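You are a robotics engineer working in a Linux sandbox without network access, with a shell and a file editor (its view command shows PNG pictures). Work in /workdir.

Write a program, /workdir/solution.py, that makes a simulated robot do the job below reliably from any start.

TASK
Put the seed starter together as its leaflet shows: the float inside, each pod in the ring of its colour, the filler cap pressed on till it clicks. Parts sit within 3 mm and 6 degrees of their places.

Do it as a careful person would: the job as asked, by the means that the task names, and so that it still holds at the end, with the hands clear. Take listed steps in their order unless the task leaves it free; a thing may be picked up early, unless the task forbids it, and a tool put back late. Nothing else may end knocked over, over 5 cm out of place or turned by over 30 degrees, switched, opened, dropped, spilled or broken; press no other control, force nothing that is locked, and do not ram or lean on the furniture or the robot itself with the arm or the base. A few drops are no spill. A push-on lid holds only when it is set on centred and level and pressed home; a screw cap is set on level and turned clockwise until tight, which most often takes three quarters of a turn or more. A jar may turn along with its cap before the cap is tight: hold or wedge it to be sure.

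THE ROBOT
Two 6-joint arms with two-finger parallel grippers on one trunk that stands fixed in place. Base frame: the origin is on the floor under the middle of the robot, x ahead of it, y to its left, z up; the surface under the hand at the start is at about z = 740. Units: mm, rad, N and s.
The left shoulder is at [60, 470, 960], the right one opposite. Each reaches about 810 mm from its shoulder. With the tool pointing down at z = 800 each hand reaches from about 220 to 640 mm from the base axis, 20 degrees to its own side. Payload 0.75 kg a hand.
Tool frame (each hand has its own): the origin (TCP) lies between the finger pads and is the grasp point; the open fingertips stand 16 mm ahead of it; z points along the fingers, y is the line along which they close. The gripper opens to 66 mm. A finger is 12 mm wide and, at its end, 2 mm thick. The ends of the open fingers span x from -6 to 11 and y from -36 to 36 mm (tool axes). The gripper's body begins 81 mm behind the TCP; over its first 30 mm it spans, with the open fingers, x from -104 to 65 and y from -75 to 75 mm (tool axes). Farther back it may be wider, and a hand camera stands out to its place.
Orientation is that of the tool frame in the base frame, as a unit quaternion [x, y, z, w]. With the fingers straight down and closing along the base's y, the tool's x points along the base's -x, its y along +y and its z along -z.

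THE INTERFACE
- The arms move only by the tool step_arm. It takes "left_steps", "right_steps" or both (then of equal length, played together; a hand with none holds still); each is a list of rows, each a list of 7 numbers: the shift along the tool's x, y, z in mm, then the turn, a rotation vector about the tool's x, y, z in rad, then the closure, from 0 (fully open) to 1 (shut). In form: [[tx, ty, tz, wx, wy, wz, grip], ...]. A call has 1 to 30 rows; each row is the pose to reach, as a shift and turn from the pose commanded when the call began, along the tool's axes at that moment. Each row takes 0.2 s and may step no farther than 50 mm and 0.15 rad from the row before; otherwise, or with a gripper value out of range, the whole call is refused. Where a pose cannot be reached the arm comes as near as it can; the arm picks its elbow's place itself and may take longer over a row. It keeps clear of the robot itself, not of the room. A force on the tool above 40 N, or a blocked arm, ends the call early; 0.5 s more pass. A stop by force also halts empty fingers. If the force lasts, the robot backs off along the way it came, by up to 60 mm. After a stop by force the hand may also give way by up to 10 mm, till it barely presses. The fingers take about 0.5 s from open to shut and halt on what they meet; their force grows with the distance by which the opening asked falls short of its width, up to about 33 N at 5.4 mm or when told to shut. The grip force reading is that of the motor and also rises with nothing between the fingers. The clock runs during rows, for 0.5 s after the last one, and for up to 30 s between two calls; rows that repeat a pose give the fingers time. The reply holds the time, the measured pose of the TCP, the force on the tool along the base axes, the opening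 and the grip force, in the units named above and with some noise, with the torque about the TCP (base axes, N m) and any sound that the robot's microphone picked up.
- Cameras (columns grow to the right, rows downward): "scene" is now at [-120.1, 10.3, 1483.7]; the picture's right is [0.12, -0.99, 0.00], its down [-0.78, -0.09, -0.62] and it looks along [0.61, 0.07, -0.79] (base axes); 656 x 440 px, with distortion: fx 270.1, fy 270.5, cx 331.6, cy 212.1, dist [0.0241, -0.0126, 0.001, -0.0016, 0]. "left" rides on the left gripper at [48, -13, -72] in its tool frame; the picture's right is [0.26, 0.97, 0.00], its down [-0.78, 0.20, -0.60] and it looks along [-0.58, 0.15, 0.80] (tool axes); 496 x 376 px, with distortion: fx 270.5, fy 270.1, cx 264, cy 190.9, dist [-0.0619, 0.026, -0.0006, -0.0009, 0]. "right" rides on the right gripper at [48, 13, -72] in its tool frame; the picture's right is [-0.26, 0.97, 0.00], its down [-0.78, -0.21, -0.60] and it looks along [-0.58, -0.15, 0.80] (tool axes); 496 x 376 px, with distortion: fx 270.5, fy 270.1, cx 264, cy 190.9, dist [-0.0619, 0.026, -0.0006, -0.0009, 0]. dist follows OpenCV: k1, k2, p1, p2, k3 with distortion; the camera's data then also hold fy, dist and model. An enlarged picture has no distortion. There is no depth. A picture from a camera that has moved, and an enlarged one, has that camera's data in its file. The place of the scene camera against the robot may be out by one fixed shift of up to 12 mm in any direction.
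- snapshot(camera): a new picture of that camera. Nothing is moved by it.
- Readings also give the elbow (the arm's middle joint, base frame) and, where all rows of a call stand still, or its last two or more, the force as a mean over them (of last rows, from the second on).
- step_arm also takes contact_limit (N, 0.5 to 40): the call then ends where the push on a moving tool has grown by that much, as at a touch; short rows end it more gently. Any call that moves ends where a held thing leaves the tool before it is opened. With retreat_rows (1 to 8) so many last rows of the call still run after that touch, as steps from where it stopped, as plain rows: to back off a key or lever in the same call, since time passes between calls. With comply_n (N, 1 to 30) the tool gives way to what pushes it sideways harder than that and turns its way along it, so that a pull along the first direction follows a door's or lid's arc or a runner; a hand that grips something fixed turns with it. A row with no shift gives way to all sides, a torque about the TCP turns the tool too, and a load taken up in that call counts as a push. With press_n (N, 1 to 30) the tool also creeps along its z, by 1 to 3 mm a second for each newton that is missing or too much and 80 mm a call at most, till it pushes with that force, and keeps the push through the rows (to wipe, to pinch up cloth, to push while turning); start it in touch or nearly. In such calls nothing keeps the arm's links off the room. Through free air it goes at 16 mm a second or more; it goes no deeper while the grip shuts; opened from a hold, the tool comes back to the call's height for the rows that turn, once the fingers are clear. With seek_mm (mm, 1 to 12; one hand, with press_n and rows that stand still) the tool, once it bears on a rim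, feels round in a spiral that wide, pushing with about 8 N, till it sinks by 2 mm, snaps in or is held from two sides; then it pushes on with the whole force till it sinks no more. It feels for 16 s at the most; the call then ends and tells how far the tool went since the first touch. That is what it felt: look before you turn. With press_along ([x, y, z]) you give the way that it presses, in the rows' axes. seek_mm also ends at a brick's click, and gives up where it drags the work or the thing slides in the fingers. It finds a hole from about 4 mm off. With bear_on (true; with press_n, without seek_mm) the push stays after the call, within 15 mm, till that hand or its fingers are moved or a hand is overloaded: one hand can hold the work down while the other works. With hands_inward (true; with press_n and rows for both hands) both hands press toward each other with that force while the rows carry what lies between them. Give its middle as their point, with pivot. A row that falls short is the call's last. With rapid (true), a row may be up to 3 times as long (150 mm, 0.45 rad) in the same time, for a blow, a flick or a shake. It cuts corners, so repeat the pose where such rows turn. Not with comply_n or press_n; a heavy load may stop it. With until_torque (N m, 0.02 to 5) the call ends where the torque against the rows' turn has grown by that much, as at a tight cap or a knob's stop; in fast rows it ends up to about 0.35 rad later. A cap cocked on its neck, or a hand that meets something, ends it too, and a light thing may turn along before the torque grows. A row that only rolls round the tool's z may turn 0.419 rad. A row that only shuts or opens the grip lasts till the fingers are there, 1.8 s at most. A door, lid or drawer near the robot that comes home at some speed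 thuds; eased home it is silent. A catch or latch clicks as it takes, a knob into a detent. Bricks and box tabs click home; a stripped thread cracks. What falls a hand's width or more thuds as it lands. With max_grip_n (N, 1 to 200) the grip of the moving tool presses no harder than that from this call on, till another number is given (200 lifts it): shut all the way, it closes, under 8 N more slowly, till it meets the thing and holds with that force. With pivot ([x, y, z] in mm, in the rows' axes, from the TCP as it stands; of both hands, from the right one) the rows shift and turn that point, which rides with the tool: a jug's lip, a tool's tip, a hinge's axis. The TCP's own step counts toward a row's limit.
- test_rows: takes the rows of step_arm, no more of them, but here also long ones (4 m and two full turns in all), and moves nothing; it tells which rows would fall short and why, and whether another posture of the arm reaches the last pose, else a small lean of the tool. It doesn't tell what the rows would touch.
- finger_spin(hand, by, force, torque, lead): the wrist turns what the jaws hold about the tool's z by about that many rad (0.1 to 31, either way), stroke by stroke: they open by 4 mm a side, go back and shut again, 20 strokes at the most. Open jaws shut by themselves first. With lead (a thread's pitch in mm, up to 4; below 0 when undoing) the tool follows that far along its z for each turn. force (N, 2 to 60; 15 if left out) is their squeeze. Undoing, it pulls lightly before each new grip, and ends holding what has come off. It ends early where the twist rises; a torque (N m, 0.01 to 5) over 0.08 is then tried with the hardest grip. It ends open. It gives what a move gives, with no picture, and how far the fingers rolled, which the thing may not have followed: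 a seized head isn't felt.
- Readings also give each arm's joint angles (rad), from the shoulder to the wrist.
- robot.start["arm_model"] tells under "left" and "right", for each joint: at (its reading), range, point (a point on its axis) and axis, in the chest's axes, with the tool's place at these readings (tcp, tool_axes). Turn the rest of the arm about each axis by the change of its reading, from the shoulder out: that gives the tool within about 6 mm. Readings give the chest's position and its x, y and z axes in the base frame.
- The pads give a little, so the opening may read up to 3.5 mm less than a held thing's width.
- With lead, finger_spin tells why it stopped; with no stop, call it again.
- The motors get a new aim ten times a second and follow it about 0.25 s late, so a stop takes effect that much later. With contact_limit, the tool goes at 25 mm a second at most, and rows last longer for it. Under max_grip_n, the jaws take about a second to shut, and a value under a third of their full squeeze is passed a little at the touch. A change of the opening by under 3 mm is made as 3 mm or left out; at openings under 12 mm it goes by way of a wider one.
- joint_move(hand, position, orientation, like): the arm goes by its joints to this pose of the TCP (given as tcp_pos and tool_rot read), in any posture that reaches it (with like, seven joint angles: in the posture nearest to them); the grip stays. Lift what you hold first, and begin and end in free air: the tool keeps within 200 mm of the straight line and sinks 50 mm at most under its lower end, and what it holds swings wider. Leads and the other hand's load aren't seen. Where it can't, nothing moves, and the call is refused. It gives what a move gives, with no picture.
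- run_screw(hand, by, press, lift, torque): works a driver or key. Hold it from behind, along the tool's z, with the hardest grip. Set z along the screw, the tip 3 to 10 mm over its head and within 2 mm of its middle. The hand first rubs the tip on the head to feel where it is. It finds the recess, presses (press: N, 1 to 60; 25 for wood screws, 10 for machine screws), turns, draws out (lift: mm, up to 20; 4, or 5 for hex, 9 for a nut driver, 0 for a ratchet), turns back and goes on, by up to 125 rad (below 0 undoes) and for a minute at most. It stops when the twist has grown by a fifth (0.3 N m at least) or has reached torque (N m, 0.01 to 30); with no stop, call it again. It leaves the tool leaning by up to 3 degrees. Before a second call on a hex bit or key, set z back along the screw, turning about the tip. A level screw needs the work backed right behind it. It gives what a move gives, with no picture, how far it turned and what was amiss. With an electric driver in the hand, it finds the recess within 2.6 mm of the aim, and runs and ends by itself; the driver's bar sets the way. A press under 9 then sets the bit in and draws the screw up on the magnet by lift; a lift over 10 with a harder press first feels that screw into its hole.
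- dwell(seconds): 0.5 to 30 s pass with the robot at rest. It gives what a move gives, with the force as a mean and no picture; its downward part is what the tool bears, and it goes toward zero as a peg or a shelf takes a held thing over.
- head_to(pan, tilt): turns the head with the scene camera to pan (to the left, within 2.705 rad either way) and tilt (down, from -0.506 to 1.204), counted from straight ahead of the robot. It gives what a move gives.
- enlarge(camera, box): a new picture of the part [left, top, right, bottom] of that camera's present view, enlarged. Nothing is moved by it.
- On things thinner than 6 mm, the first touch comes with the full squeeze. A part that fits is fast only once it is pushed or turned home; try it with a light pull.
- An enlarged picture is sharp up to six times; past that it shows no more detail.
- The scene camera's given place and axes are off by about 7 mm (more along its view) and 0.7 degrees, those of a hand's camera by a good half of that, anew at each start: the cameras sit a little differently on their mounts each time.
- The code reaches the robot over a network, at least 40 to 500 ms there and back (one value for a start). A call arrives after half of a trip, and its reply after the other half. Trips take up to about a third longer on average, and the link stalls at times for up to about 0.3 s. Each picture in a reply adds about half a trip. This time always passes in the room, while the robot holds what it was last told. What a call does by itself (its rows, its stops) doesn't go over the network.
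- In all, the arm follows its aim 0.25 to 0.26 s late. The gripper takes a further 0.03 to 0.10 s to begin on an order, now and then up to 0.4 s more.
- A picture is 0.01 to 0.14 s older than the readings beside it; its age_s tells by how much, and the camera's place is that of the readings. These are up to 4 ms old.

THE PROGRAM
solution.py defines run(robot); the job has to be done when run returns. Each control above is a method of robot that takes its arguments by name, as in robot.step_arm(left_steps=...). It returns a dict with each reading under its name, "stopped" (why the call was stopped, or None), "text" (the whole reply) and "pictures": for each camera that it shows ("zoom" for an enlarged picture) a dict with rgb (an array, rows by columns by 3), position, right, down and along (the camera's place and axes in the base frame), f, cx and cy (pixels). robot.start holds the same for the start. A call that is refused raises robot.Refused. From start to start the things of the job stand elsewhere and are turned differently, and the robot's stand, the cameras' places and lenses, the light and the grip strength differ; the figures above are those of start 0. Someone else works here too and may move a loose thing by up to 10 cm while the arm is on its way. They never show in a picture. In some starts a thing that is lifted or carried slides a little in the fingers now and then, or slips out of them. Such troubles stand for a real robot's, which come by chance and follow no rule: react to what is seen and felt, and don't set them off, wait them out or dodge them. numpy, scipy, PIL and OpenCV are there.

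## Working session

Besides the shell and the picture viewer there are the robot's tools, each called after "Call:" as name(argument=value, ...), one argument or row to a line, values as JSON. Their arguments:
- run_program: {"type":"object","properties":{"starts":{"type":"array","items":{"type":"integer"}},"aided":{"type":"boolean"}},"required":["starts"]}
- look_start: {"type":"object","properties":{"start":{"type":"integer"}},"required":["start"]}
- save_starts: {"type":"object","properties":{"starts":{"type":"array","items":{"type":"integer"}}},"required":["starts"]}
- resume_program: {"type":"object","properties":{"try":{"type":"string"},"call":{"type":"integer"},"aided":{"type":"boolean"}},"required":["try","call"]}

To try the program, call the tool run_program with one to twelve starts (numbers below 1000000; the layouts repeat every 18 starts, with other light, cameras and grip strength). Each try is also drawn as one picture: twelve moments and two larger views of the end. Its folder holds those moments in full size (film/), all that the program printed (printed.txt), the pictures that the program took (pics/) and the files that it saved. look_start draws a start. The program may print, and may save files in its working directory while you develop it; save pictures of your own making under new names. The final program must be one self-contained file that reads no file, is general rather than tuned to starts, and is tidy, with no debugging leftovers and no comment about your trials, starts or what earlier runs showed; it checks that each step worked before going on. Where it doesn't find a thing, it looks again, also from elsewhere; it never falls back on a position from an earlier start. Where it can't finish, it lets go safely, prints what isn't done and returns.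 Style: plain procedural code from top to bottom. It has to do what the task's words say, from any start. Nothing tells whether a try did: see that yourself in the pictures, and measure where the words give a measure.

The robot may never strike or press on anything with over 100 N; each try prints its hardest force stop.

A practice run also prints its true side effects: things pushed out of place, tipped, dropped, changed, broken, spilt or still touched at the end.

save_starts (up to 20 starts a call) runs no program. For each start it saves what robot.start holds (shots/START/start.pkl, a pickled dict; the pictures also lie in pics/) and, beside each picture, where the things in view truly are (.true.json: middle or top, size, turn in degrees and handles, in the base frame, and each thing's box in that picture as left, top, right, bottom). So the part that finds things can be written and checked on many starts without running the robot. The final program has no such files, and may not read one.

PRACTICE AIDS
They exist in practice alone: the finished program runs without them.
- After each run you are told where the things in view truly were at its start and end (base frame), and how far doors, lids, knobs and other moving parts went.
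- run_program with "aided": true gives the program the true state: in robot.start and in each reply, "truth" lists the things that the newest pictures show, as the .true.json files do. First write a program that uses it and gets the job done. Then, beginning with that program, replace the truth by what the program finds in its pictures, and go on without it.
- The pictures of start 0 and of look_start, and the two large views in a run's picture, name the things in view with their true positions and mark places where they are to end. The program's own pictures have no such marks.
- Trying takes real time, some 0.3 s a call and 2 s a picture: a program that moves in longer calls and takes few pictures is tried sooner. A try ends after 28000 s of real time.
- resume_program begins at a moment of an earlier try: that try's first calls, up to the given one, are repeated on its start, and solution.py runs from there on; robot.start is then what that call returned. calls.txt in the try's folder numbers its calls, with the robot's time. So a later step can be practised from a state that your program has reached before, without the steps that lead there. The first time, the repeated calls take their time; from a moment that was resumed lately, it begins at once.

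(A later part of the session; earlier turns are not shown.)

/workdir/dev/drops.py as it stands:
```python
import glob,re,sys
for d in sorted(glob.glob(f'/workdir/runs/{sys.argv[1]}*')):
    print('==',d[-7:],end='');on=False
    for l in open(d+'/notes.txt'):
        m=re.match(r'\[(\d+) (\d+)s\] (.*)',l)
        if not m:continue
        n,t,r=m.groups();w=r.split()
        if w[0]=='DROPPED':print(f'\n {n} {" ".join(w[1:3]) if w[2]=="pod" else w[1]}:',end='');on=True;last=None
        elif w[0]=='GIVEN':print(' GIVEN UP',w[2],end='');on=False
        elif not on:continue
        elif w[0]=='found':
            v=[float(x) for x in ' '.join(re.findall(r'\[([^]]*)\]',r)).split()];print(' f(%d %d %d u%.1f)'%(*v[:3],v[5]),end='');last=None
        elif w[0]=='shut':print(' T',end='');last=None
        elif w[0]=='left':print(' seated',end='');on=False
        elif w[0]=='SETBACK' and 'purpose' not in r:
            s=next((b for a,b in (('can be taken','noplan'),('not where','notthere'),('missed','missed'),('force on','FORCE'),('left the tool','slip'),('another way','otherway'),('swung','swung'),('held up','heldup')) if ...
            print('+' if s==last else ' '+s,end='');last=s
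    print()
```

```bash
cd /workdir; cat src/70_moves.py src/40_parts.py
```

```text
# ---------------------------------------------------------------- moving clear of things

PINCH = np.array([3.5, 0, 12])  # where the fingertips meet a thing, in the tool's frame


def hand_points(gap):
    """Points all over a gripper, in the tool's frame."""
    along = np.linspace(0, 1, 7)[:, None, None, None]
    points = np.vstack([(piece + along * (piece[:, None] - piece)).reshape(-1, 3) for piece in gripper_pieces(gap)])
    cells = np.round(points / np.where(points[:, 2:] > -40, 4, 12))
    return points[np.unique(np.c_[cells, points[:, 2] > -40], axis=0, return_index=True)[1]]


def clearance(points, T, things):
    """How far points that ride with the tool at T stay from the things, the table and the robot's own plate."""
    points = apply(T, points)
    near = [thing for thing in things if norm(thing["T"][:2, 3] - T[:2, 3]) < (260 if thing["kind"] in ROUND else 400)]
    return min(distance(points, near), points[:, 2].min() - TABLE,
               np.maximum(points[:, 0] - 175, points[:, 2] - 836).min())


def raised(hand, T, height):
    """The pose lifted to a height, and drawn in toward the shoulder as far as the arm's reach needs."""
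    T = shifted(T, (0, 0, max(height - T[2, 3], 0)))
    inward = unit((SHOULDER[hand] - T[:3, 3]) * (1, 1, 0))
    return min((shifted(T, inward * way) for way in range(0, 240, 15)), key=lambda P: max(strain(hand, P), 0.98))


def travel(robot, hand, goal):
    """Takes the tool to a true pose, by the lowest way that keeps it and its load clear."""
    arm = ARM[hand]
    if norm(goal[:3, 3] - tool(hand)[:3, 3]) > 120:
        arm.update(shift=np.zeros(3), twist=np.eye(3))
    start, points, things = tool(hand), hand_points(arm["gap"]), known(arm["held"])
    if arm["held"]:
        points = np.vstack([points, apply(arm["hold"], skin(arm["held"]["kind"]))])
    ends = [(T[:3, 3], clearance(points, T, things)) for T in (start, goal)]
    routes = []
    for height in np.arange(min(start[2, 3], goal[2, 3]), 1160, 30):
        stations = [joints(hand, T)[0] for T in (start, raised(hand, start, height), raised(hand, goal, height), goal)]
        spare = 0
        for a, b in zip(stations, stations[1:]):
            for q in np.linspace(a, b, int(np.abs(b - a).max() / 0.04) + 2)[1:]:
                T = true_pose(hand, forward(hand, q))
                need = min(25, *[room - 2 + 0.3 * norm(T[:3, 3] - end) for end, room in ends])
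                spare = min(spare, clearance(points, T, things) - need)
        routes.append((spare, stations[1:]))
        if spare > -3:
            break
    spare, stations = max(routes, key=lambda route: route[0])
    note("travel", hand, goal[:3, 3], "height", height, "spare", spare, [round(room) for _, room in ends])  #D
    go_to_joints(robot, hand, stations)


def parked(hand):
    return np.abs(ARM[hand]["q"] - PARK).max() < 0.08


def park(robot, hand):
    if not parked(hand):
        travel(robot, hand, true_pose(hand, forward(hand, PARK)))


def vantages(hand, point, headings, leans, ways, up=0.0):
    """Tool poses from which its camera shows a point, so far up from the middle of its picture: (how far, pose)."""
    points, found = hand_points(66), []
    for heading, lean, way in product(headings, leans, ways):
        R = rz(heading) @ ry(-np.radians(lean)) @ np.diag([-1, 1, -1])
        T = pose(point, R) @ pose(-apply(ARM[hand]["mount"], (0, -up * way, way)))
        if strain(hand, T) < 0.9 and clearance(points, T, known(*in_hands())) > 30:
            found.append((way - lean, T))
    return [T for _, T in sorted(found, key=lambda option: option[0])]


def watch(robot, hand, point, busy):
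    """Brings a free hand to where its camera shows a point from the side, well off the busy points."""
    points, busy = hand_points(66), cKDTree(busy)
    for T in vantages(hand, point, [-np.sign(SHOULDER[hand][1]) * np.pi / 2], (10, 20, 30), range(170, 330, 20)):
        if busy.query(apply(T, points))[0].min() > 45:
            ARM[hand]["grip"] = 0.0
            return travel(robot, hand, T)


def look_over(robot, hand, point, leans=(0, 15, 30)):
    """Brings a free hand to where its camera shows the table round a point. Tells whether it could."""
    heading = np.arctan2(*(point - SHOULDER[hand])[1::-1])
    options = [T for T in vantages(hand, point, [heading], leans, range(260, 460, 30), 0.3) if T[2, 3] > TABLE + 160]
    if options:
        ARM[hand]["grip"] = 0.0
        travel(robot, hand, options[0])
    return bool(options)


# ---------------------------------------------------------------- looking from the hand


def locate(robot, hand):
    """Takes a picture with the hand's camera, and corrects the tool's pose by the known things in it."""
    view, held, T = hand_view(robot, hand), ARM[hand]["held"], tool(hand)
    centre, sigma = pose(apply(T, (0, 0, 20))), doubt(hand)
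    group, others = shapes(known(held), centre), shapes([held] if held else [])
    shift, turn = max(sigma[0], 2.5), np.radians(max(sigma[3], 0.8))
    results = []
    for search, rise, roll in ((0, 0, 0), (1, 0, 0), (0, 1.3, 0), (0, -1.3, 0), (1, 0, 1.3), (1, 0, -1.3), (1, 0, 2.6),
                               (1, 0, -2.6)):
        guess = nudged(centre, np.r_[0, 0, rise * shift, T[:3, 2] * roll * turn])
        found = fit(view, group, guess, sigma, others, search * 2.5 * np.hypot(shift, 300 * turn),
                    (min(2 * shift, 10), 5, 4, 3, 2, 2))
        surprise = norm(difference(found["T"], centre) / np.repeat([shift, turn], 3))
        results.append((found["share"] * found["strength"] * (1 - 0.01 * surprise ** 2), found))
        if found["share"] > 0.75 and found["count"] > 100 * len(results) ** 0.5 or found["visible"] < 30:
            break
    best = max(results, key=lambda result: result[0])[1]
    note("locate", len(results), sigma[2:4], difference(centre, best["T"]) / DEGREES, best["share"], best["count"])  #D
    view["score"] = best
    if best["share"] > 0.55 and best["count"] > 50:
        correct(hand, centre @ inv(best["T"]) @ T)
        ARM[hand]["seen"] = shifted(ARM[hand]["read"], (0, 0, min(15 * sigma[0], 50)))
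        view["T"] = tool(hand) @ ARM[hand]["mount"]
    return view


def surplus(scores, share):
    """How many more edge points agree than a share of them."""
    return sum((score["share"] - share) * score["visible"] for score in scores)


def sighted(hand, motion, scores):
    """Corrects a tool's pose by what its camera showed, and learns from it if the fit was a clear one."""
    T = motion @ tool(hand)
    if sum(score["count"] for score in scores) > 100 and surplus(scores, 0.62) > 0:
        learn(hand, T)
    correct(hand, T)


def get_bearings(robot, hand):
    """Learns an arm's errors from well above the table, before it comes near anything."""
    large = [thing["T"][:3, 3] for thing in known() if thing["kind"] in ("tank", "deck", "tray", "lamp")]
    large.sort(key=lambda point: norm(point - SHOULDER[hand]))
    for point, leans in zip(large * 2, [(0, 10), (30, 20)] * 3):
        if ARM[hand]["sightings"] < 3 and look_over(robot, hand, point, leans):
            view = locate(robot, hand)
            sighted(hand, pose(), [view["score"]])
            keep_picture(view, hand)  #D
    park(robot, hand)
    if not ARM[hand]["sightings"]:
        raise Setback(f"the {hand} hand's camera does not show the things as it should")


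def search_by_hand(robot, thing):
    """Looks for a lost part from the hands, at a few more places each time, beginning where it last was."""
    grid = [np.array([x, y, TABLE]) for x in (280, 460, 640) for y in range(-450, 451, 180)]
    points = [np.r_[thing["last"][:2], TABLE], *sorted(grid, key=lambda point: norm(point - thing["last"]))]
    for _ in range(4):
        point = points[thing["searches"] % len(points)]
        thing["searches"] += 1
        hand = min(HANDS, key=lambda hand: norm(point - SHOULDER[hand]))
        if look_over(robot, hand, point):
            view = locate(robot, hand)
            keep_picture(view, hand)  #D
            park(robot, hand)
            if seek(flattened([view]), thing, np.clip(point[:2] + [[-150], [150]], *np.transpose(AREA)).T):
                return
    thing["disproved"] = thing["disproved"][1:]


def motions(steps, centre):
    return [nudged(centre, step) @ inv(centre) for step in steps]


def look_at(robot, hand, thing):
    """Finds a standing thing and the tool against each other."""
    view = locate(robot, hand)
    parts = assembly() if thing["kind"] == "tank" else [thing]
    centre, rest = thing["T"], known(*parts)
    found = fit(view, shapes(parts, centre), centre, [3, 3, 2, 1, 1, 1], shapes(rest))
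    if thing["fallen"]:
        found = best_attitude(view, thing, (25, 50), 15)
    elif found["share"] < 0.6:
        moved = fit_from_afar(view, shapes(parts, centre), centre, [8, 8, 1, 0.5, 0.5, 3], shapes(rest), 12)
        found = max(found, moved, key=weight_of)
    sure = found["sigma"] if thing["fallen"] else [4, 4, 1, 0.5, 0.5, 0.7 if thing["kind"] == "post" else 2]
    sights = [(view, shapes(parts, centre), shapes(rest), (-1, 1), 3),
              (view, shapes(rest, centre), shapes(parts), (-1, 0), 3)]
    beliefs = [belief_of(doubt(hand), tool(hand), centre), belief_of(sure, centre, centre)]
    steps, _, scores = adjust(sights, centre, beliefs, [np.zeros(6), difference(found["T"], centre)], (2.5, 2, 1.5, 1.5))
    note("look_at", name_of(thing), *(steps / DEGREES), [(round(s["share"], 2), s["count"]) for s in scores])  #D
    keep_picture(view, hand)  #D
    if scores[0]["share"] < 0.45 or thing["kind"] == "dome" and milkiness(view, thing, found["T"]) < 0.4:
        thing["misses"] += 1
        if thing["kind"] != "tank" and (thing["fallen"] or thing["misses"] > 1):
            disprove(thing)
        raise Setback(f"the {name_of(thing)} is not where it was")
    tool_motion, motion = motions(steps, centre)
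    sighted(hand, tool_motion, scores)
    move_along(parts, motion)
    keep_picture(view, hand)  #D


# How far the parts that carry others may have moved unseen (3 x mm, 3 x degrees).
PLAY = dict(tank=[0.5, 0.5, 0.2, 0.1, 0.1, 0.2], deck=[1, 1, 0.3, 0.1, 0.1, 0.4], pod=[1, 1, 0.4, 0.7, 0.7, 0.1],
            post=[0.5, 0.5, 1, 0.6, 0.6, 1])


SLIDE = np.array([3, 1, 3, 2, 5, 2])  # how a held thing may slide and swing between the fingers


def belief_in_hand(thing, grip, scale):
    """The weight of a held thing's step between the fingers. They keep the post from twisting."""
    twist = belief_of([1e3] * 5 + [0.2 if thing["kind"] == "post" else 1e3], thing["T"], thing["T"])
    return belief_of(SLIDE * scale, grip, thing["T"]) + twist


def slide_seen(view, thing, grip):
    """The step by which a held thing has slid or swung between the fingers, if their camera clearly shows one."""
    centre, long = thing["T"], thing["kind"] == "post"
    sight = view, shapes([thing], centre), (), [1], np.inf
    belief = belief_in_hand(thing, grip, (3, 1, 3, 1, 1, 1) if long else 1)
    rises = (-10, -15, 5, 10, -20, -25, -30, -35)[:8 if long else 4]
    results = []
    for guess in [None, *product((0,), (0, -5), (0, 8, -8, 16, -16)), *product((0,), rises, (0,)),
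                  (0, 0, 25), (0, 0, -25), (-5, 0, 0), (5, 0, 0)]:
        along, rise, swing = guess or (0, 0, 0)
        start = nudged(grip, np.r_[grip[:3, 0] * along + (0, 0, rise), grip[:3, 1] * np.radians(swing)])
        steps, _, (score,) = adjust([sight], centre, [belief], [difference(start @ inv(grip) @ centre, centre)],
                                    (5, 3, 2, 1.5, 1) if guess else (2, 1.5, 1))
        evidence = score["visible"] * (score["strength"] - 0.1) * (1 - 0.004 * steps[0] @ belief @ steps[0])
        if not guess or score["share"] > 0.5:
            results.append((evidence * (1 if guess else 1.2 if long else 1.5), steps[0]))
        if not guess and score["share"] > (0.85 if long else 0.7):
            break
    note("  slides", [round(r[0]) for r in results])  #D
    return max(results, key=lambda result: result[0])[1]


def check_hold(hand, view):
    """Sees how the held thing lies between the fingers."""
    arm = ARM[hand]
    arm["held"]["T"] = nudged(arm["held"]["T"], slide_seen(view, arm["held"], tool(hand) @ pose(PINCH)))
    arm["hold"] = inv(tool(hand)) @ arm["held"]["T"]


def layers(base):
    """The things that carry one another from the tank up to base, each with all that moves only as it does."""
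    found, above = [], []
    while base:
        found.insert(0, [part for part in load_of(base) if not any(part is other for other in above)])
        base, above = base["on"], load_of(base)
    return found


def observe(robot, hand, thing, base):
    """Finds a part, held or just let go, the tool and the part's base against each other: from that hand, from the
    head, and from the other hand if it is watching."""
    arm, helper, groups = ARM[hand], OTHER[hand], layers(base)
    held = arm["held"] is thing
    scene = zoom(robot, (thing["T"][:3, 3] + one("tank")["T"][:3, 3] + (0, 0, 80)) / 2, 440)
    if not refit_assembly(scene, 10, 1.6):
        raise Setback("the tank is not where it was")
    by_tool, by_slide, by_helper, *by_play = np.eye(3 + len(groups))
    by_group = np.cumsum(by_play, axis=0)
    eyes = [(locate(robot, hand), by_tool), (scene, 0)]
    if not parked(helper):
        eyes.append((locate(robot, helper), by_helper))
    if held:
        check_hold(hand, eyes[0][0])
    grip, centre = tool(hand) @ pose(PINCH), thing["T"]
    beliefs = [belief_of(doubt(hand), grip, centre),
               belief_in_hand(thing, grip, 0.6) if held else belief_of([2, 2, 2, 3, 3, 2], centre, centre),
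               belief_of(doubt(helper), tool(helper), centre),
               *[belief_of(PLAY[group[0]["kind"]], group[0]["T"], centre) for group in groups]]
    sights = [(view, shapes([thing], centre), shapes(known(thing)), held * by_tool + by_slide - eye_moves, widest)
              for (view, eye_moves), widest in zip(eyes, (2 if held else 6, 5, 8))]
    sights += [(view, shapes(group, centre), shapes(known(*group)), moves - eye_moves, widest)
               for group, moves in zip(groups, by_group) for (view, eye_moves), widest in zip(eyes, (3, 2, 4))]
    steps, _, scores = adjust(sights, centre, beliefs, np.zeros((len(beliefs), 6)), WIDE)
    note("observe", *(steps[[0, 1, -1]] / DEGREES), [(round(s["share"], 2), s["count"]) for s in scores])  #D
    keep_picture(eyes[0][0], hand), keep_picture(scene)  #D
    bearings = [scores[len(eyes) + k::len(eyes)] for k in range(len(eyes))]
    if max(score["share"] * (score["count"] > 8) for score in scores[:len(eyes)]) < (0.28 if held else 0.35):
        raise Setback(f"the {name_of(thing)} is not seen where it should be")
    if surplus(bearings[0], 0.45) < -30:
        raise Setback(f"the {hand} hand's camera does not show the tank as it should")
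    tool_motion, slide, helper_motion = motions(steps[:3], centre)
    thing["T"] = slide @ centre
    arm["hold"] = inv(tool(hand)) @ thing["T"]
    sighted(hand, tool_motion, bearings[0])
    if not parked(helper):
        sighted(helper, helper_motion, bearings[2])
        keep_picture(eyes[2][0], helper)  #D
    for group, motion in zip(groups, motions(by_group @ steps, centre)):
        move_along(group, motion)
    keep_picture(eyes[0][0], hand), keep_picture(scene)  #D

# ---------------------------------------------------------------- the parts (origin under the middle, x to the back)

TABLE = 740.0
COLOURS = ("red", "yellow", "blue")
RINGS = [(x, y) for x in (42, -42) for y in (103, 37, -29)]
TRAY_HOLES = dict(pod=[(x, y, 7) for x in (34, -34) for y in (95, 27, -41)], post=[(19.5, -105, 4)])


def block(x, half, z, corner, bevel, rim=None, lines=None, hides=True):
    """A box with rounded upright corners and bevelled edges."""
    profile = [(0, z[0]), (corner - bevel, z[0]), (corner, z[0] + bevel), (corner, z[1] - bevel),
               (corner - bevel, z[1]), (0, z[1])]
    return solid(profile, (x, 0, 0), (half[0] - corner, half[1] - corner), rim, lines, hides=hides)


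def dark_patch(x, half, z):
    return solid([(0.2, z), (0.01, z)], (x, 0, 0.05), half, lines={1: ("light", 1)}, hides=False)


def shape_of(kind, colour=None, seated=False):
    if kind == "tank":
        wall = [(0, 0), (8.5, 0), (8.5, 84.5), (8, 85), (5.5, 85), (5.5, 4), (0, 4)]
        ledge = [(0, 70), (0.1, 70), (0.1, 75.3), (0, 75.3)]
        guide = [(15.2, 4), (19.6, 4), (19.6, 23.6), (15.2, 23.6), (15.2, 4)]
        return [solid(wall, core=(76.5, 136.5), lines={3: ("light", -1), 4: ("faint", 1)}),
                solid([(0, -0.7), (8.5, -0.7), (8.5, 80)], core=(76.5, 136.5), rim="any", hides=False),
                *[solid(ledge, (x, 0, 0), (2.9, 132), lines={2: ("faint", -1)}) for x in (-79, 79)],
                solid(guide, (40, -100, 0), lines={2: ("light", -1), 3: ("light", 1)}),
                block(104, (19.5, 23.5), (0, 74.5), 3, 0.5, lines={4: ("light", -1)}),
                dark_patch(104, (8.7, 11.5), 74.5)]
    if kind == "deck":
        rings = [solid([(26.4, 6), (21.4, 6)], (x, y, 0.25), lines={0: (c, -1), 1: not seated and (c, 1)}, hides=False)
                 for (x, y), c in zip(RINGS, colour or ["light"] * 6)]
        return [block(0, (80, 140), (0, 6), 6, 0.6, None if seated else "dark"), block(0, (6, 25), (6, 28), 2, 1),
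                solid([(12, 6), (15.7, 6), (15.7, 16.6), (12, 16.6), (12, 6)], (-36, -100, 0))] + rings
    if kind == "lamp":
        return [block(0, (25.2, 120), (0, 21), 5.5, 1.8, "light"), block(55, (40, 14), (2.5, 21), 5.5, 1.8, "light"),
                block(104, (17.3, 18.2), (0, 26), 5.5, 0.8, "light"), dark_patch(0, (6.1, 100.3), 21),
                dark_patch(104, (5.2, 8.2), 26)]
    if kind == "tray":
        return [block(0, (60.3, 130.3), (0, 24), 10, 0.8, lines={4: ("any", -1)})]
    if kind == "post":
        tenon = [(0, 180), (1.55, 180), (1.55, 203), (0.05, 206), (0, 206)]
        return [block(0, (8, 11), (0, 180), 0.3, 0.1, "any", {3: ("any", 1)}),
                solid(tenon, core=(3.5, 6.5), rim="any", lines={2: ("any", 1), 3: ("any", 1)})]
    if kind == "pod":  # once it is seated, its outline is lost against the ring
        body = [(0, 0), (14.2, 0), (18.7, 45.6), (22, 45.6), (22, 59), (18.2, 59), (18.2, 63), (16.5, 66), (15, 66), (0, 66)]
        return [solid(body, rim=None if seated else colour, lines={8: ("light" if seated else colour, 1)}),
                solid(body, lines={4: ("any", 1), 7: ("any", 1)}, hides=False, fine=True)]
    if kind == "dome":
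        return [solid([(0, 2.7), (21.4, 2.7), (21.4, 21), (14, 30), (0, 30)], rim="pale"),
                solid([(0, 0), (21.4, 0), (21.4, 2.7), (0, 2.7)], rim="any", lines={2: ("dark", 1)}, fine=True)]
    if kind == "cap":
        body = [(0, 0), (20.1, 0), (20.1, 15.2), (18.4, 18), (0, 18)]
        return [solid(body, rim="teal"), solid(body, lines={2: ("any", 1), 3: ("any", 1)}, hides=False, fine=True)]
    return [solid([(0, 0), (12.5, 0), (14, 1.5), (14, 25), (12.8, 26.5), (6, 26.5), (6, 94), (3, 100), (0, 100)],
                  rim="orange")]


# Rough bodies for keeping clear: (x, y, half length in x, in y, corner radius, bottom, top).
BULK = {
    "tank": [(0, 0, 85, 145, 8, 0, 4), (40, -100, 20, 20, 20, 4, 24), (104, 0, 20, 24, 3, 0, 75),
             *[(x, 0, 3, 145, 0, 4, 85) for x in (-82, 82)], *[(0, y, 85, 3, 0, 4, 85) for y in (-142, 142)]],
    "deck": [(0, 0, 80, 140, 6, 0, 6), (0, 0, 6, 25, 2, 6, 28), (-36, -100, 16, 16, 16, 6, 17)],
    "lamp": [(0, 0, 25, 120, 5, 0, 21), (55, 0, 40, 14, 5, 2, 21), (104, 0, 18, 18, 5, 0, 26)],
    "tray": [(0, 0, 60, 130, 10, 0, 24)],
    "post": [(0, 0, 8, 11, 0, 0, 206)],
    "pod": [(0, 0, 15, 15, 15, 0, 77), (0, 0, 18, 18, 18, 25, 64), (0, 0, 22, 22, 22, 46, 59)],
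    "dome": [(0, 0, 21.5, 21.5, 21.5, 0, 21), (0, 0, 16, 16, 16, 0, 31)],
    "cap": [(0, 0, 20, 20, 20, 0, 18)],
    "float": [(0, 0, 14, 14, 14, 0, 27), (0, 0, 6, 6, 6, 0, 100)],
}
TOPS = dict(tank=(4, 85), deck=(6,), tray=(24,), lamp=(21,))  # the levels on which a part may land
# How a part may lie after a fall: tipped and rolled (degrees), and how high its origin is then.
FALLS = dict(pod=[(80, 0, 14)], float=[(96, 0, 16.5)], dome=[(90, 0, 21.4), (180, 0, 30)], cap=[(90, 0, 20)],
             post=[(90, 0, 8), (90, 90, 11)])


def finger_edges(gap):
    """The edges of both fingers that their camera sees, in the tool's frame."""
    edges = []
    for side in (-1, 1):
        front, back, root, knuckle = np.array([(9.3, 0.5, 17.7), (-0.85, 0, 17.1), (-20.2, 5.3, -36.6),
                                               (17.5, 18.9, -24.5)]) * (1, side, 1) + (0, side * gap / 2, 0)
        edges += [wire(front, back, (0, -side, 1), "dark"), wire(back, root, (-1, -side, 0), "dark"),
                  wire(front, knuckle, (1, side, 1), "dark")]
    return edges


def gripper_pieces(gap):
    """Corners of the convex pieces of a gripper in the tool's frame: two fingers, then the body."""
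    finger = np.array([(10, 0, 17.7), (-1.5, 0, 17.7), (10, 2.5, 16), (-1.5, 2.5, 16), (-25, 6, -50), (-22, 26, -50),
                       (20, 24, -35), (15, 6, -37), (24, 26, -47), (24, 7, -56), (24, 28, -56)], float)
    fingers = [finger * (1, side, 1) + (0, side * gap / 2, 0) for side in (-1, 1)]
    box = np.array([(x, y, z) for x in (0, 1) for y in (0, 1) for z in (0, 1)])
    return fingers + [low + box * np.subtract(high, low) for low, high in
                      [((-28, -gap / 2 - 30, -85), (28, gap / 2 + 30, -50)), ((-104, -75, -111), (65, 75, -81)),
                       ((30, -28, -100), (68, 28, -64)), ((-45, -45, -230), (45, 45, -111))]]
```

```bash
cd /workdir; python3 dev/drops.py 033 | cut -c1-200 | head -70; cat dev/hooks.py | head -80
```

```text
== start20
 64 float: f(463 -356 739 u1.0) T seated
 160 cap: f(487 -440 739 u1.0) T seated
 223 red pod: f(608 -186 747 u1.0) T seated
 274 yellow pod: f(596 -241 779 u0.2) T T seated
 388 red pod: f(673 -253 748 u1.0) T seated
 439 yellow pod: f(671 -185 748 u1.0) T seated
 490 blue pod: f(567 -343 753 u0.2) T T seated
 642 dome: f(529 -244 763 u0.1) T slip f(505 -267 763 u0.2) T f(415 -354 761 u0.0) T seated
 862 post: f(688 -191 772 u-0.0) noplan f(681 -187 777 u-0.0) noplan f(710 -188 748 u0.0) noplan f(686 -197 778 u-0.1) noplan f(688 -191 773 u-0.0) noplan f(681 -188 778 u-0.0) noplan f(711 -189 748 u
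== start21
 45 dome: f(359 -232 761 u-0.0) T T
 91 float: f(428 -273 756 u-0.1) noplan f(402 -267 756 u-0.1) notthere f(402 -268 756 u-0.1) notthere f(402 -268 756 u-0.1) notthere f(428 -273 756 u-0.1) noplan f(402 -267 756 u-0.1) notthere f(402 -
 202 deck: f(400 366 740 u1.0) T seated
 260 cap: f(313 -273 739 u1.0) T seated
 333 red pod: f(604 -194 748 u1.0) T seated
 387 yellow pod: f(549 -215 752 u0.2) f(429 -165 740 u1.0) f(475 -275 740 u1.0) T T seated
 475 blue pod: f(604 -330 749 u1.0) T seated
 527 red pod: f(674 -250 780 u0.2) T seated
 584 yellow pod: f(669 -195 749 u1.0) T seated
 635 blue pod: f(634 -268 777 u0.2) T seated
== start22
 104 deck: f(450 315 740 u1.0) T seated
 167 cap: f(382 -371 739 u1.0) T seated
 230 red pod: f(645 -156 752 u0.2) f(533 -215 740 u1.0) T T seated
 373 red pod: f(658 -281 749 u1.0) notthere f(658 -281 749 u1.0) notthere f(658 -282 749 u1.0) notthere+ f(639 -274 765 u1.0) T seated
 471 yellow pod: f(667 -169 753 u0.2) T T seated
 548 blue pod: f(613 -323 779 u0.2) T seated
 605 dome: f(412 -326 740 u1.0) T seated
 665 dome: f(381 -196 740 u1.0) T seated
 866 post: f(612 -253 740 u1.0) f(635 -357 744 u1.0) T seated
 934 lamp: f(656 378 739 u1.0) T seated
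== start23
 99 deck: f(479 378 740 u1.0) T seated
 154 cap: f(412 -366 739 u1.0) T seated
 224 red pod: f(586 -222 747 u1.0) T seated
 275 yellow pod: f(587 -290 747 u1.0) T seated
 359 red pod: f(654 -287 748 u1.0) T seated
 410 yellow pod: f(650 -219 748 u1.0) T seated
 463 blue pod: f(657 -365 749 u1.0) notthere+ f(657 -365 749 u1.0) notthere otherway f(657 -365 749 u1.0) notthere f(657 -365 749 u1.0) otherway notthere+ f(657 -365 749 u1.0) otherway f(657 -365 750 
 622 dome: f(361 -251 740 u1.0) T the dome is not seen where it should be the dome lies badly in the hand f(365 -249 740 u1.0) T swung T the dome is not seen where it should be swung T slip the dome i
 890 post: f(642 -420 745 u1.0) T seated
 968 lamp: f(691 339 739 u1.0) T seated
== start24
 48 dome: f(306 -188 772 u-1.0) T T seated
 119 deck: f(430 359 740 u1.0) T seated
 174 cap: f(532 -471 739 u1.0) T seated
 236 red pod: f(513 -84 753 u0.2) otherway T T seated
 334 yellow pod: f(593 -240 747 u1.0) T seated
 388 blue pod: f(591 -309 747 u1.0) T seated
 441 red pod: f(658 -241 748 u1.0) T seated
 493 yellow pod: f(635 -176 776 u0.2) T seated
 547 blue pod: f(652 -285 776 u0.2) T T seated
 697 dome: f(423 -305 742 u1.0) T T seated
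 778 dome: f(382 -158 740 u1.0) f(417 -208 742 u1.0) T T seated
 968 post: f(556 -204 754 u0.0) otherway T noplan f(554 -359 749 u-0.1) noplan f(562 -196 751 u0.0) noplan f(619 -292 776 u0.0) notthere f(560 -188 749 u0.0) noplan+++ f(649 -334 772 u-0.0) noplan GIV
== start25
 117 deck: noplan++++++++++ GIVEN UP deck
 315 post: f(641 -326 779 u0.2) f(673 -309 775 u-0.0) T noplan f(668 -307 773 u0.0) T f(404 135 754 u-0.1) notthere f(555 -425 782 u0.0) T missed noplan f(340 152 835 u-0.0) notthere f(635 -295 776 u-


# ---- development hooks
import pickle, time, traceback
np.set_printoptions(suppress=True, precision=2, linewidth=220)
DEV = dict(log=[], clock=0.0, t0=time.time(), n=0)


def short(x):
    if isinstance(x, (float, np.floating)):
        return f"{x:.2f}"
    if isinstance(x, np.ndarray):
        return "[" + " ".join(f"{v:.1f}" for v in x.ravel()) + "]"
    if isinstance(x, (list, tuple)):
        return "(" + " ".join(str(short(v)) for v in x) + ")"
    return x


def note(*a):
    print(f"[{len(DEV['log'])} {DEV['clock']:.0f}s]", *[short(x) for x in a], flush=True, file=DEV["file"])


def keep_picture(view, hand=None):
    """Remembers the state beside a picture, so that it can be drawn afterwards."""
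    call = max(k for k, (n, a, r) in enumerate(DEV["log"]) if a.get("camera") == (hand or "scene"))
    DEV["views"][call] = dict(T=tool(hand) @ ARM[hand]["mount"] if hand else view["T"], hand=hand,
                              things=[(t["kind"], t["colour"], t["T"].copy(), t["shape"]) for t in known()],
                              arm={h: dict(ARM[h], held=bool(ARM[h]["held"]), goal=None, backdrop=0) for h in HANDS})


class Logged:
    def __init__(self, robot):
        self.robot, self.start, self.Refused = robot, robot.start, robot.Refused

    def __getattr__(self, name):
        def call(**k):
            r = getattr(self.robot, name)(**k)
            DEV["clock"] = r.get("clock", DEV["clock"])
            DEV["log"].append((name, k, dict(r, pictures={c: {a: b for a, b in p.items() if a != "rgb"} for c, p in r["pictures"].items()})))
            if name not in ("snapshot", "enlarge"):
                ex = [x for x in r["text"].split("\n") if not x.startswith(("clock", "left_", "right_", "chest", "head", "left joints", "right joints", "stops so"))]
                if ex or r["stopped"]:
                    note("!!", name, r["stopped"], ex)
            return r
        return call


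_undone = undone


def undone():
    limit = DEV.get("limit", {})
    return [t for t in _undone() if sum(1 for o in THINGS if o["kind"] == t["kind"] and o["on"]) < limit.get(t["kind"], 9)]


_survey = survey


def survey(robot, *a, **k):
    result = _survey(robot, *a, **k)
    DEV.setdefault("states", {})[DEV.get("base", 0) + len(DEV["log"])] = pickle.dumps(dict(
        things=[dict(t, shape=None) for t in THINGS if 0] or [(t["kind"], t["colour"], t["T"], [o is t["on"] for o in THINGS],
                 {a: b for a, b in t.items() if a not in ("kind", "colour", "T", "on", "shape", "before")} | dict(before=None)) for t in THINGS],
        arm={h: dict(ARM[h], backdrop=0, held=None, goal=None) for h in HANDS},
        scene=dict(SCENE, overview=None, whole=dict(SCENE["whole"], image=SCENE["whole"]["image"].shape, maps={}))))
    note("state", DEV.get("base", 0) + len(DEV["log"]))
    return result


def resume(base, text):
    import base64
    global begin, first_survey
    state = pickle.loads(base64.b64decode(text))
    DEV["base"] = base

    def begin(robot):
        ARM.update(state["arm"])
        SCENE.update(state["scene"])
        SCENE["whole"]["image"] = np.zeros(SCENE["whole"]["image"], np.float32)
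        take_in(robot.start)
```

```bash
cd /workdir; grep -n "" runs/033_start23/notes.txt | grep -E "^\S*\[(6[12][0-9]|63[0-5]) " | cut -c1-210 | head -50; cat dev/lib.py; cat dev/show.py
```

```text
611:[611 716s] dome check 0.87 118 1.04 1.00
612:[611 716s] state 611
613:[611 716s] ===== dome
614:[611 716s] plan dome [425.3 -323.9 739.9] [271.7 121.9 836.0] 7.10 right 0 30.00
615:[611 716s] travel right [425.6 -357.1 814.9] height 814.88 spare 0 (188 36)
616:[613 723s] locate 3 [2.3 0.6] [-0.5 -0.6 0.2 -0.1 -0.2 0.2] 0.75 492
617:[613 723s] look_at dome [-0.1 -0.3 0.1 -0.0 -0.0 0.0] [0.0 -0.3 0.1 -0.1 -0.1 -0.0] ((0.96 128) (0.61 318))
618:[615 725s] locate 1 [1.9 0.6] [-0.0 -0.2 0.2 -0.2 0.1 -0.0] 0.79 366
619:[615 725s] look_at dome [0.2 -0.0 0.2 -0.1 0.1 0.1] [0.1 -0.5 0.7 -0.2 0.1 0.0] ((0.94 154) (0.61 190))
620:[615 725s]   settle [-0.8 -0.1 -0.2 0.3 0.4 -0.2]
621:[617 727s] locate 1 [1.6 0.5] [0.1 0.2 -0.7 0.1 0.2 -0.1] 0.77 366
622:[617 727s] look_at dome [-0.2 0.4 -0.1 -0.0 -0.0 -0.1] [-0.2 0.4 -0.1 -0.2 -0.0 0.0] ((0.91 172) (0.64 182))
623:[617 727s]   settle [-0.9 0.5 -0.6 -0.4 0.2 0.0]
624:[618 729s] shut dome 41.20 9.50
625:[620 731s] travel right [270.8 119.3 902.7] height 918.88 spare 0 (31 25)
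626:[621 734s] !! step_arm None (heard: thud)
627:[622 737s] DROPPED dome 6 [444.9 -236.1 911.9] 0.00
628:[622 737s] SETBACK dropped on purpose
629:[624 739s] travel right [463.6 -471.0 1045.6] height 910.76 spare 0 (119 191)
630:[631 742s] found dome [361.7 -251.8 740.0] [0.0 0.0 1.0] -0.00 0.83 29 0.47 False
631:[632 742s] dome check 0.86 118 1.03 1.00
632:[632 742s] state 632
633:[632 742s] ===== dome
634:[632 742s] plan dome [361.7 -251.8 740.0] [271.7 121.9 836.0] 6.73 right 0 25.00
635:[632 742s] travel right [366.4 -278.6 817.8] height 817.77 spare 0 (192 30)
636:[634 750s] locate 8 [2.2 0.6] [-0.2 0.2 0.2 -0.1 -0.1 -0.0] 0.73 583
637:[634 750s] look_at dome [0.6 0.3 -0.9 0.2 -0.1 0.2] [-7.3 7.5 1.8 -0.1 0.2 -0.0] ((0.64 81) (0.79 550))
import glob,sys,pickle,json
sys.path.insert(0,'/workdir/dev')
from util import pics,rect
for _f in sorted(glob.glob('/workdir/src/*.py')):
    exec(compile(open(_f).read(),_f,'exec'))
def note(*a):print(*[round(x,2) if isinstance(x,float) else x for x in a])
def keep_picture(*a):pass
DEV={}
np.set_printoptions(suppress=True,precision=2,linewidth=200)
def draw(view,items,others=(),scale=2,terms=True):
    im=cv2.resize(np.clip(view['image'][...,::-1],0,255).astype(np.uint8),None,fx=scale,fy=scale,interpolation=cv2.INTER_CUBIC)
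    if view['cover'] is not None:
        c,_=cv2.findContours(cv2.resize(view['cover'],None,fx=scale,fy=scale,interpolation=cv2.INTER_NEAREST),cv2.RETR_LIST,cv2.CHAIN_APPROX_SIMPLE)
        cv2.drawContours(im,c,-1,(255,0,255),1)
    for k,(shape,T) in enumerate(items):
        e=edges_in_view(view,[(shape,pose())],T,list(others)+[x for j,x in enumerate(items) if j!=k])
        if len(e[0])<2:continue
        px,n=edge_pixels(view,T,e);o,s=match_edges(view,px,n,e[3],1)
        for p,a,b in zip(px,o,s):
            cv2.circle(im,tuple(np.round((p+0.5)*scale*16-8).astype(int)),14,(0,255,0) if abs(a)<1.2 and b>0.2 else (0,0,255),-1,cv2.LINE_AA,4)
    return im
def sheet(ims,nc,out='/workdir/pics/a.png',width=1600):
    H=max(i.shape[0] for i in ims);W=max(i.shape[1] for i in ims);nr=(len(ims)+nc-1)//nc
    M=np.zeros((H*nr,W*nc,3),np.uint8)
    for k,i in enumerate(ims):M[k//nc*H:k//nc*H+i.shape[0],k%nc*W:k%nc*W+i.shape[1]]=i
    if M.shape[1]>width:M=cv2.resize(M,None,fx=width/M.shape[1],fy=width/M.shape[1],interpolation=cv2.INTER_AREA)
    cv2.imwrite(out,M)
from scipy.spatial import cKDTree
def dims(maker,par,free,obs,spreads=(6,4,3,2,1.5,1,1),psig=3.0):
    """obs: list of dict(views,T,sigma,others)"""
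    par=dict(par);par0=dict(par)
    for spread in spreads:
        n=len(free);H=np.zeros((n+6*len(obs),)*2);g=np.zeros(len(H));S=maker(**par)
        SP=[maker(**{**par,k:par[k]+0.02}) for k in free];tot=0;ok=0
        for j,o in enumerate(obs):
            o.setdefault('prior',o['T'].copy())
            for v in o['views']:
                e=edges_in_view(v,[(S,pose())],o['T'],o.get('others',()))
                if len(e[0])<5:continue
                off,w,J=edge_terms(v,o['T'],e,spread);w=np.minimum(w/0.4,1)**2;px,nr=edge_pixels(v,o['T'],e)
                A=np.zeros((len(off),len(H)));A[:,n+6*j:n+6*j+6]=J
                for i,s in enumerate(SP):
                    e2=edges_in_view(v,[(s,pose())],o['T'],o.get('others',()))
                    d,k=cKDTree(e2[0]).query(e[0])
                    A[:,i]=np.sum((project(v,apply(o['T'],e2[0][k]))-px)*nr,1)/0.02*(d<0.15)
                w=w/(1+(off/(0.9*spread))**2)**2*0.3
                H+=A.T@(A*w[:,None]);g+=A.T@(w*off);tot+=len(off);ok+=(np.abs(off)<1.2).sum()
            b=1/(np.array(o['sigma'])*np.r_[1,1,1,[np.pi/180]*3])**2
            s=slice(n+6*j,n+6*j+6);H[s,s]+=np.diag(b);g[s]+=b*difference(o['prior'],o['T'])
        H[:n,:n]+=np.eye(n)/psig**2;g[:n]+=np.array([par0[k]-par[k] for k in free])/psig**2
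        x=np.linalg.solve(H,g)
        for i,k in enumerate(free):par[k]+=x[i]
        for j,o in enumerate(obs):o['T']=nudged(o['T'],x[n+6*j:n+6*j+6])
    sd=np.sqrt(np.diag(np.linalg.inv(H)))
    print(f'{ok}/{tot}',' '.join(f'{k}={par[k]:.2f}({sd[i]:.2f})' for i,k in enumerate(free)))
    return par
def crop(view,shape,T,im,scale=2,m=25):
    e=edges_in_view(view,[(shape,pose())],T);px=project(view,apply(T,e[0]))*scale
    a=np.maximum(px.min(0)-m,0).astype(int);b=(px.max(0)+m).astype(int)
    c=im[a[1]:b[1],a[0]:b[0]];f=min(530/c.shape[1],440/c.shape[0])
    return cv2.resize(c,None,fx=f,fy=f,interpolation=cv2.INTER_AREA if f<1 else cv2.INTER_CUBIC)
import inspect
def defaults(f):return {k:v.default for k,v in inspect.signature(f).parameters.items()}
DEG=np.array([1,1,1,57.3,57.3,57.3])
def load_log(run):
    st,L=pickle.load(open(f'/workdir/runs/{run}/log.pkl','rb'))
    F=[f for f in sorted(glob.glob(f'/workdir/runs/{run}/pics/*.png'),key=lambda f:int(f.split('/')[-1].split('_')[0]))]
    n=sum(len(x[2]['pictures']) for x in L);F=F[len(F)-n:]
    for x in L:
        for p in x[2]['pictures'].values():p['file']=F.pop(0)
    return st,L
def with_rgb(r):
    return dict(r,pictures={c:dict(p,rgb=cv2.imread(p['file'])[...,::-1].copy()) for c,p in r['pictures'].items()})
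class Done(BaseException):pass
class Replay:
    class Refused(Exception):pass
    def __init__(s,run,stop=None):s.start,s.L=load_log(run);s.i=0;s.stop=stop
    def __getattr__(s,name):
        def call(**k):
            if s.i>=len(s.L) or s.i==s.stop:raise Done()
            n,a,r=s.L[s.i]
            if n!=name or a.get('camera')!=k.get('camera'):print('replay diverged at',s.i,n,name);raise Done()
            s.i+=1;return with_rgb(r)
        return call

def kept(run,call):
    """The view of a call, with the state that the program had then."""
    st,L=load_log(run);V=pickle.load(open(f'/workdir/runs/{run}/views.pkl','rb'))
    v=make_view(list(with_rgb(L[call][2])['pictures'].values())[0])
    if call not in V:return v,[]
    k=V[call];v['T']=k['T'];ARM.update({h:{**dict(errors=np.zeros(18),base=pose(),tip=pose(),how=dict(width=a.get('width'))),**a} for h,a in k['arm'].items()});cover_arms(v,k['hand'])
    return v,[(t[3] if len(t)>3 else shape_of(t[0],t[1]),t[2]) for t in k['things']]
def looks(run):
    return [pickle.loads(x) for x in pickle.load(open(f'/workdir/runs/{run}/views.pkl','rb'))['looks']]
_LOGS={}
def restore(run,s):
    """Sets the program's state to what it was before a look; gives a robot that replays from there."""
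    import copy;s=copy.deepcopy(s)
    THINGS[:]=[dict({**dict(handled=False,fallen=False,last=MIDDLE,searches=0,misses=0,before=None,disproved=[]),**t},shape=shape_of(*t['shape'][0],**t['shape'][1])) for t in s['things']]
    for t in THINGS:t['on']=None if t['on'] is None else THINGS[t['on']]
    for h,a in s['arm'].items():ARM[h]=dict({'seen':a.get('seen at'),**a},held=None if a['held'] is None else THINGS[a['held']],goal=a['goal'] and (THINGS[a['goal'][0]],a['goal'][1]))
    SCENE.update(s['scene']);SCENE['whole']['image']=np.zeros(SCENE['whole']['image'],np.float32)
    if run not in _LOGS:_LOGS[run]=Replay(run)
    r=_LOGS[run];r.i=s['call'];DEV['log']=r.L
    return r,s['hand'],[THINGS[i] for i in s['args']]
# show.py run call [call...]  (call = one less than the number in the notes)
exec(open('/workdir/dev/lib.py').read())
run=sys.argv[1];ims=[];raw='raw' in sys.argv
for c in [a for a in sys.argv[2:] if a!='raw']:
    v,items=kept(run,int(c));im=draw(v,[] if raw else items,scale=2)
    im=cv2.resize(im,(800,int(800*im.shape[0]/im.shape[1])),interpolation=cv2.INTER_AREA)
    cv2.putText(im,c,(5,25),0,0.8,(0,255,255),2);ims.append(im)
sheet(ims,2 if len(ims)<5 else 3,width=1800)
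```

```bash
cd /workdir; sed -n 637,650p runs/033_start23/notes.txt | cut -c1-210; sed -n 80,160p dev/hooks.py; cat dev/h_drop.py; python3 dev/show.py 033_start23 633 635 612 614
```

```text
[634 750s] look_at dome [0.6 0.3 -0.9 0.2 -0.1 0.2] [-7.3 7.5 1.8 -0.1 0.2 -0.0] ((0.64 81) (0.79 550))
[636 753s] locate 1 [2.0 0.6] [-0.1 -0.3 0.4 -0.1 0.1 0.2] 0.75 399
[636 753s] look_at dome [0.8 0.7 -1.0 0.3 0.0 0.2] [1.5 -1.7 1.9 -0.2 0.0 -0.0] ((0.66 120) (0.84 256))
[636 753s]   settle [1.4 -0.8 3.2 -0.8 -0.1 -0.4]
[638 755s] locate 1 [1.6 0.5] [-0.2 0.1 -0.5 0.2 -0.4 -0.1] 0.79 269
[638 755s] look_at dome [0.3 -0.0 -0.4 0.2 -0.1 0.1] [0.5 -1.3 1.2 0.0 -0.1 0.0] ((0.62 130) (0.87 117))
[638 755s]   settle [-1.3 -1.4 1.5 -0.3 0.4 0.2]
[639 756s]   settle [0.6 0.3 0.4 0.3 -0.2 -0.1]
[640 758s] shut dome 42.50 8.30
[642 760s] travel right [271.3 120.9 903.4] height 897.68 spare -2.35 (43 25)
[645 765s] locate 1 [2.2 0.6] [0.4 0.2 0.4 0.1 0.0 -0.0] 0.93 371
[645 765s]   slides (30 25 26 26)
[645 765s] observe [0.0 -0.2 -0.1 0.2 -0.0 0.0] [0.1 0.1 -0.7 -1.2 0.5 -0.0] [-0.0 -0.1 -0.2 -0.0 0.0 -0.0] ((0.47 79) (0.00 0) (0.92 64) (0.86 353) (0.79 181) (0.98 238) (1.00 78) (0.98 10))
[647 768s]   settle [-0.3 -2.2 -6.1 -0.8 0.2 0.1]
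        take_in(robot.start)

    def first_survey(robot):
        THINGS[:] = [dict(rest, kind=k, colour=c, T=T, on=None, shape=shape_of(k, c, any(on))) for k, c, T, on, rest in state["things"]]
        for t, s in zip(THINGS, state["things"]):
            t["on"] = THINGS[s[3].index(True)] if any(s[3]) else None


_shape_of = shape_of


def shape_of(*a, **k):
    shape = _shape_of(*a, **k)
    shape[0]["args"] = a, k
    return shape


def _remember(name):
    plain = globals()[name]

    def wrapped(robot, hand, *things):
        index = lambda t: next((i for i, o in enumerate(THINGS) if o is t), None)
        DEV.setdefault("looks", []).append(pickle.dumps(dict(name=name, call=len(DEV["log"]), hand=hand, args=[index(t) for t in things],
            things=[dict(t, before=None, shape=t["shape"][0]["args"], on=index(t["on"])) for t in THINGS],
            arm={h: dict(ARM[h], backdrop=0, held=index(ARM[h]["held"]), goal=ARM[h].get("goal") and (index(ARM[h]["goal"][0]), ARM[h]["goal"][1])) for h in HANDS},
            scene=dict(SCENE, overview=None, whole=dict(SCENE["whole"], image=SCENE["whole"]["image"].shape, maps={})))))
        return plain(robot, hand, *things)
    globals()[name] = wrapped


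_remember("observe"), _remember("look_at")
_run = run


def run(robot):
    DEV.update(log=[], views={}, t0=time.time(), file=open("notes.txt", "w") if not DEV.get("replay") else None)
    c0 = time.process_time()
    try:
        _run(Logged(robot))
    except Exception:
        print(traceback.format_exc())
    note("real", time.time() - DEV["t0"], "cpu", time.process_time() - c0)
    DEV.get("replay") or pickle.dump((dict(robot.start, pictures={}), DEV["log"]), open("log.pkl", "wb"))
    DEV.get("replay") or pickle.dump(dict(DEV["views"], moves=DEV.get("moves"), states=DEV.get("states"), looks=DEV.get("looks")), open("views.pkl", "wb"))
DEV["rng"] = None
DEV["dropped"] = []
_play = play


def play(robot, hand, commands, **options):
    arm = ARM[hand]
    thing = arm["held"]
    if DEV["rng"] is None:
        DEV["rng"] = np.random.default_rng(int(abs(robot.start["left_tcp_pos"][0]) * 10) + DEV.get("seed", 0))
    if thing and DEV.get("travelling") and len(commands) > 8 and not any(thing is t for t in DEV["dropped"]) and thing["kind"] != "tank":
        DEV["dropped"].append(thing)
        if DEV["rng"].random() < DEV["drop"].get(thing["kind"], 0):
            r = int(DEV["rng"].integers(2, 8))
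            rows = [[*map(float, (inv(arm["command"]) @ T)[:3, 3]), *map(float, rotvec((inv(arm["command"]) @ T)[:3, :3])),
                     1.0 if k < r else 1 - min(arm["gap"] + 6, 66) / 66] for k, T in enumerate(commands[:r + 3])]
            try:
                take_in(robot.step_arm(**{hand + "_steps": rows}))
            except robot.Refused:
                return _play(robot, hand, commands, **options)
            take_in(robot.step_arm(**{hand + "_steps": [[0, 0, 0, 0, 0, 0, 1.0]]}))
            note("DROPPED", name_of(thing), r, tool(hand)[:3, 3], arm["gap"])
            arm["stopped"] = True
            raise Setback("dropped on purpose")
    return _play(robot, hand, commands, **options)


_travel = travel


def travel(*a):
    DEV["travelling"] = True
    try:
        _travel(*a)
    finally:
        DEV["travelling"] = False


_next = next_step


def next_step(robot):
    key = len(undone())
    DEV["idle"] = DEV.get("idle", 0) + 1 if DEV.get("key") == key else 0
    DEV["key"] = key
    if DEV["idle"] > 11:
        kind = undone()[0]["kind"]
        limit = DEV.setdefault("limit", {})
        note("GIVEN UP", kind)
        for k in [kind] + dict(pod=["dome"], post=["lamp"], deck=["cap", "pod", "dome"]).get(kind, []):
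            limit[k] = 0 if kind == "deck" else limit.get(k, 6 if k in ("pod", "dome") else 1) - 1
        return
    _next(robot)


_print = print


def print(*a, **k):
    if "file" in k or not str(a[0]).startswith("Setback"):
        _print(*a, **k)
```

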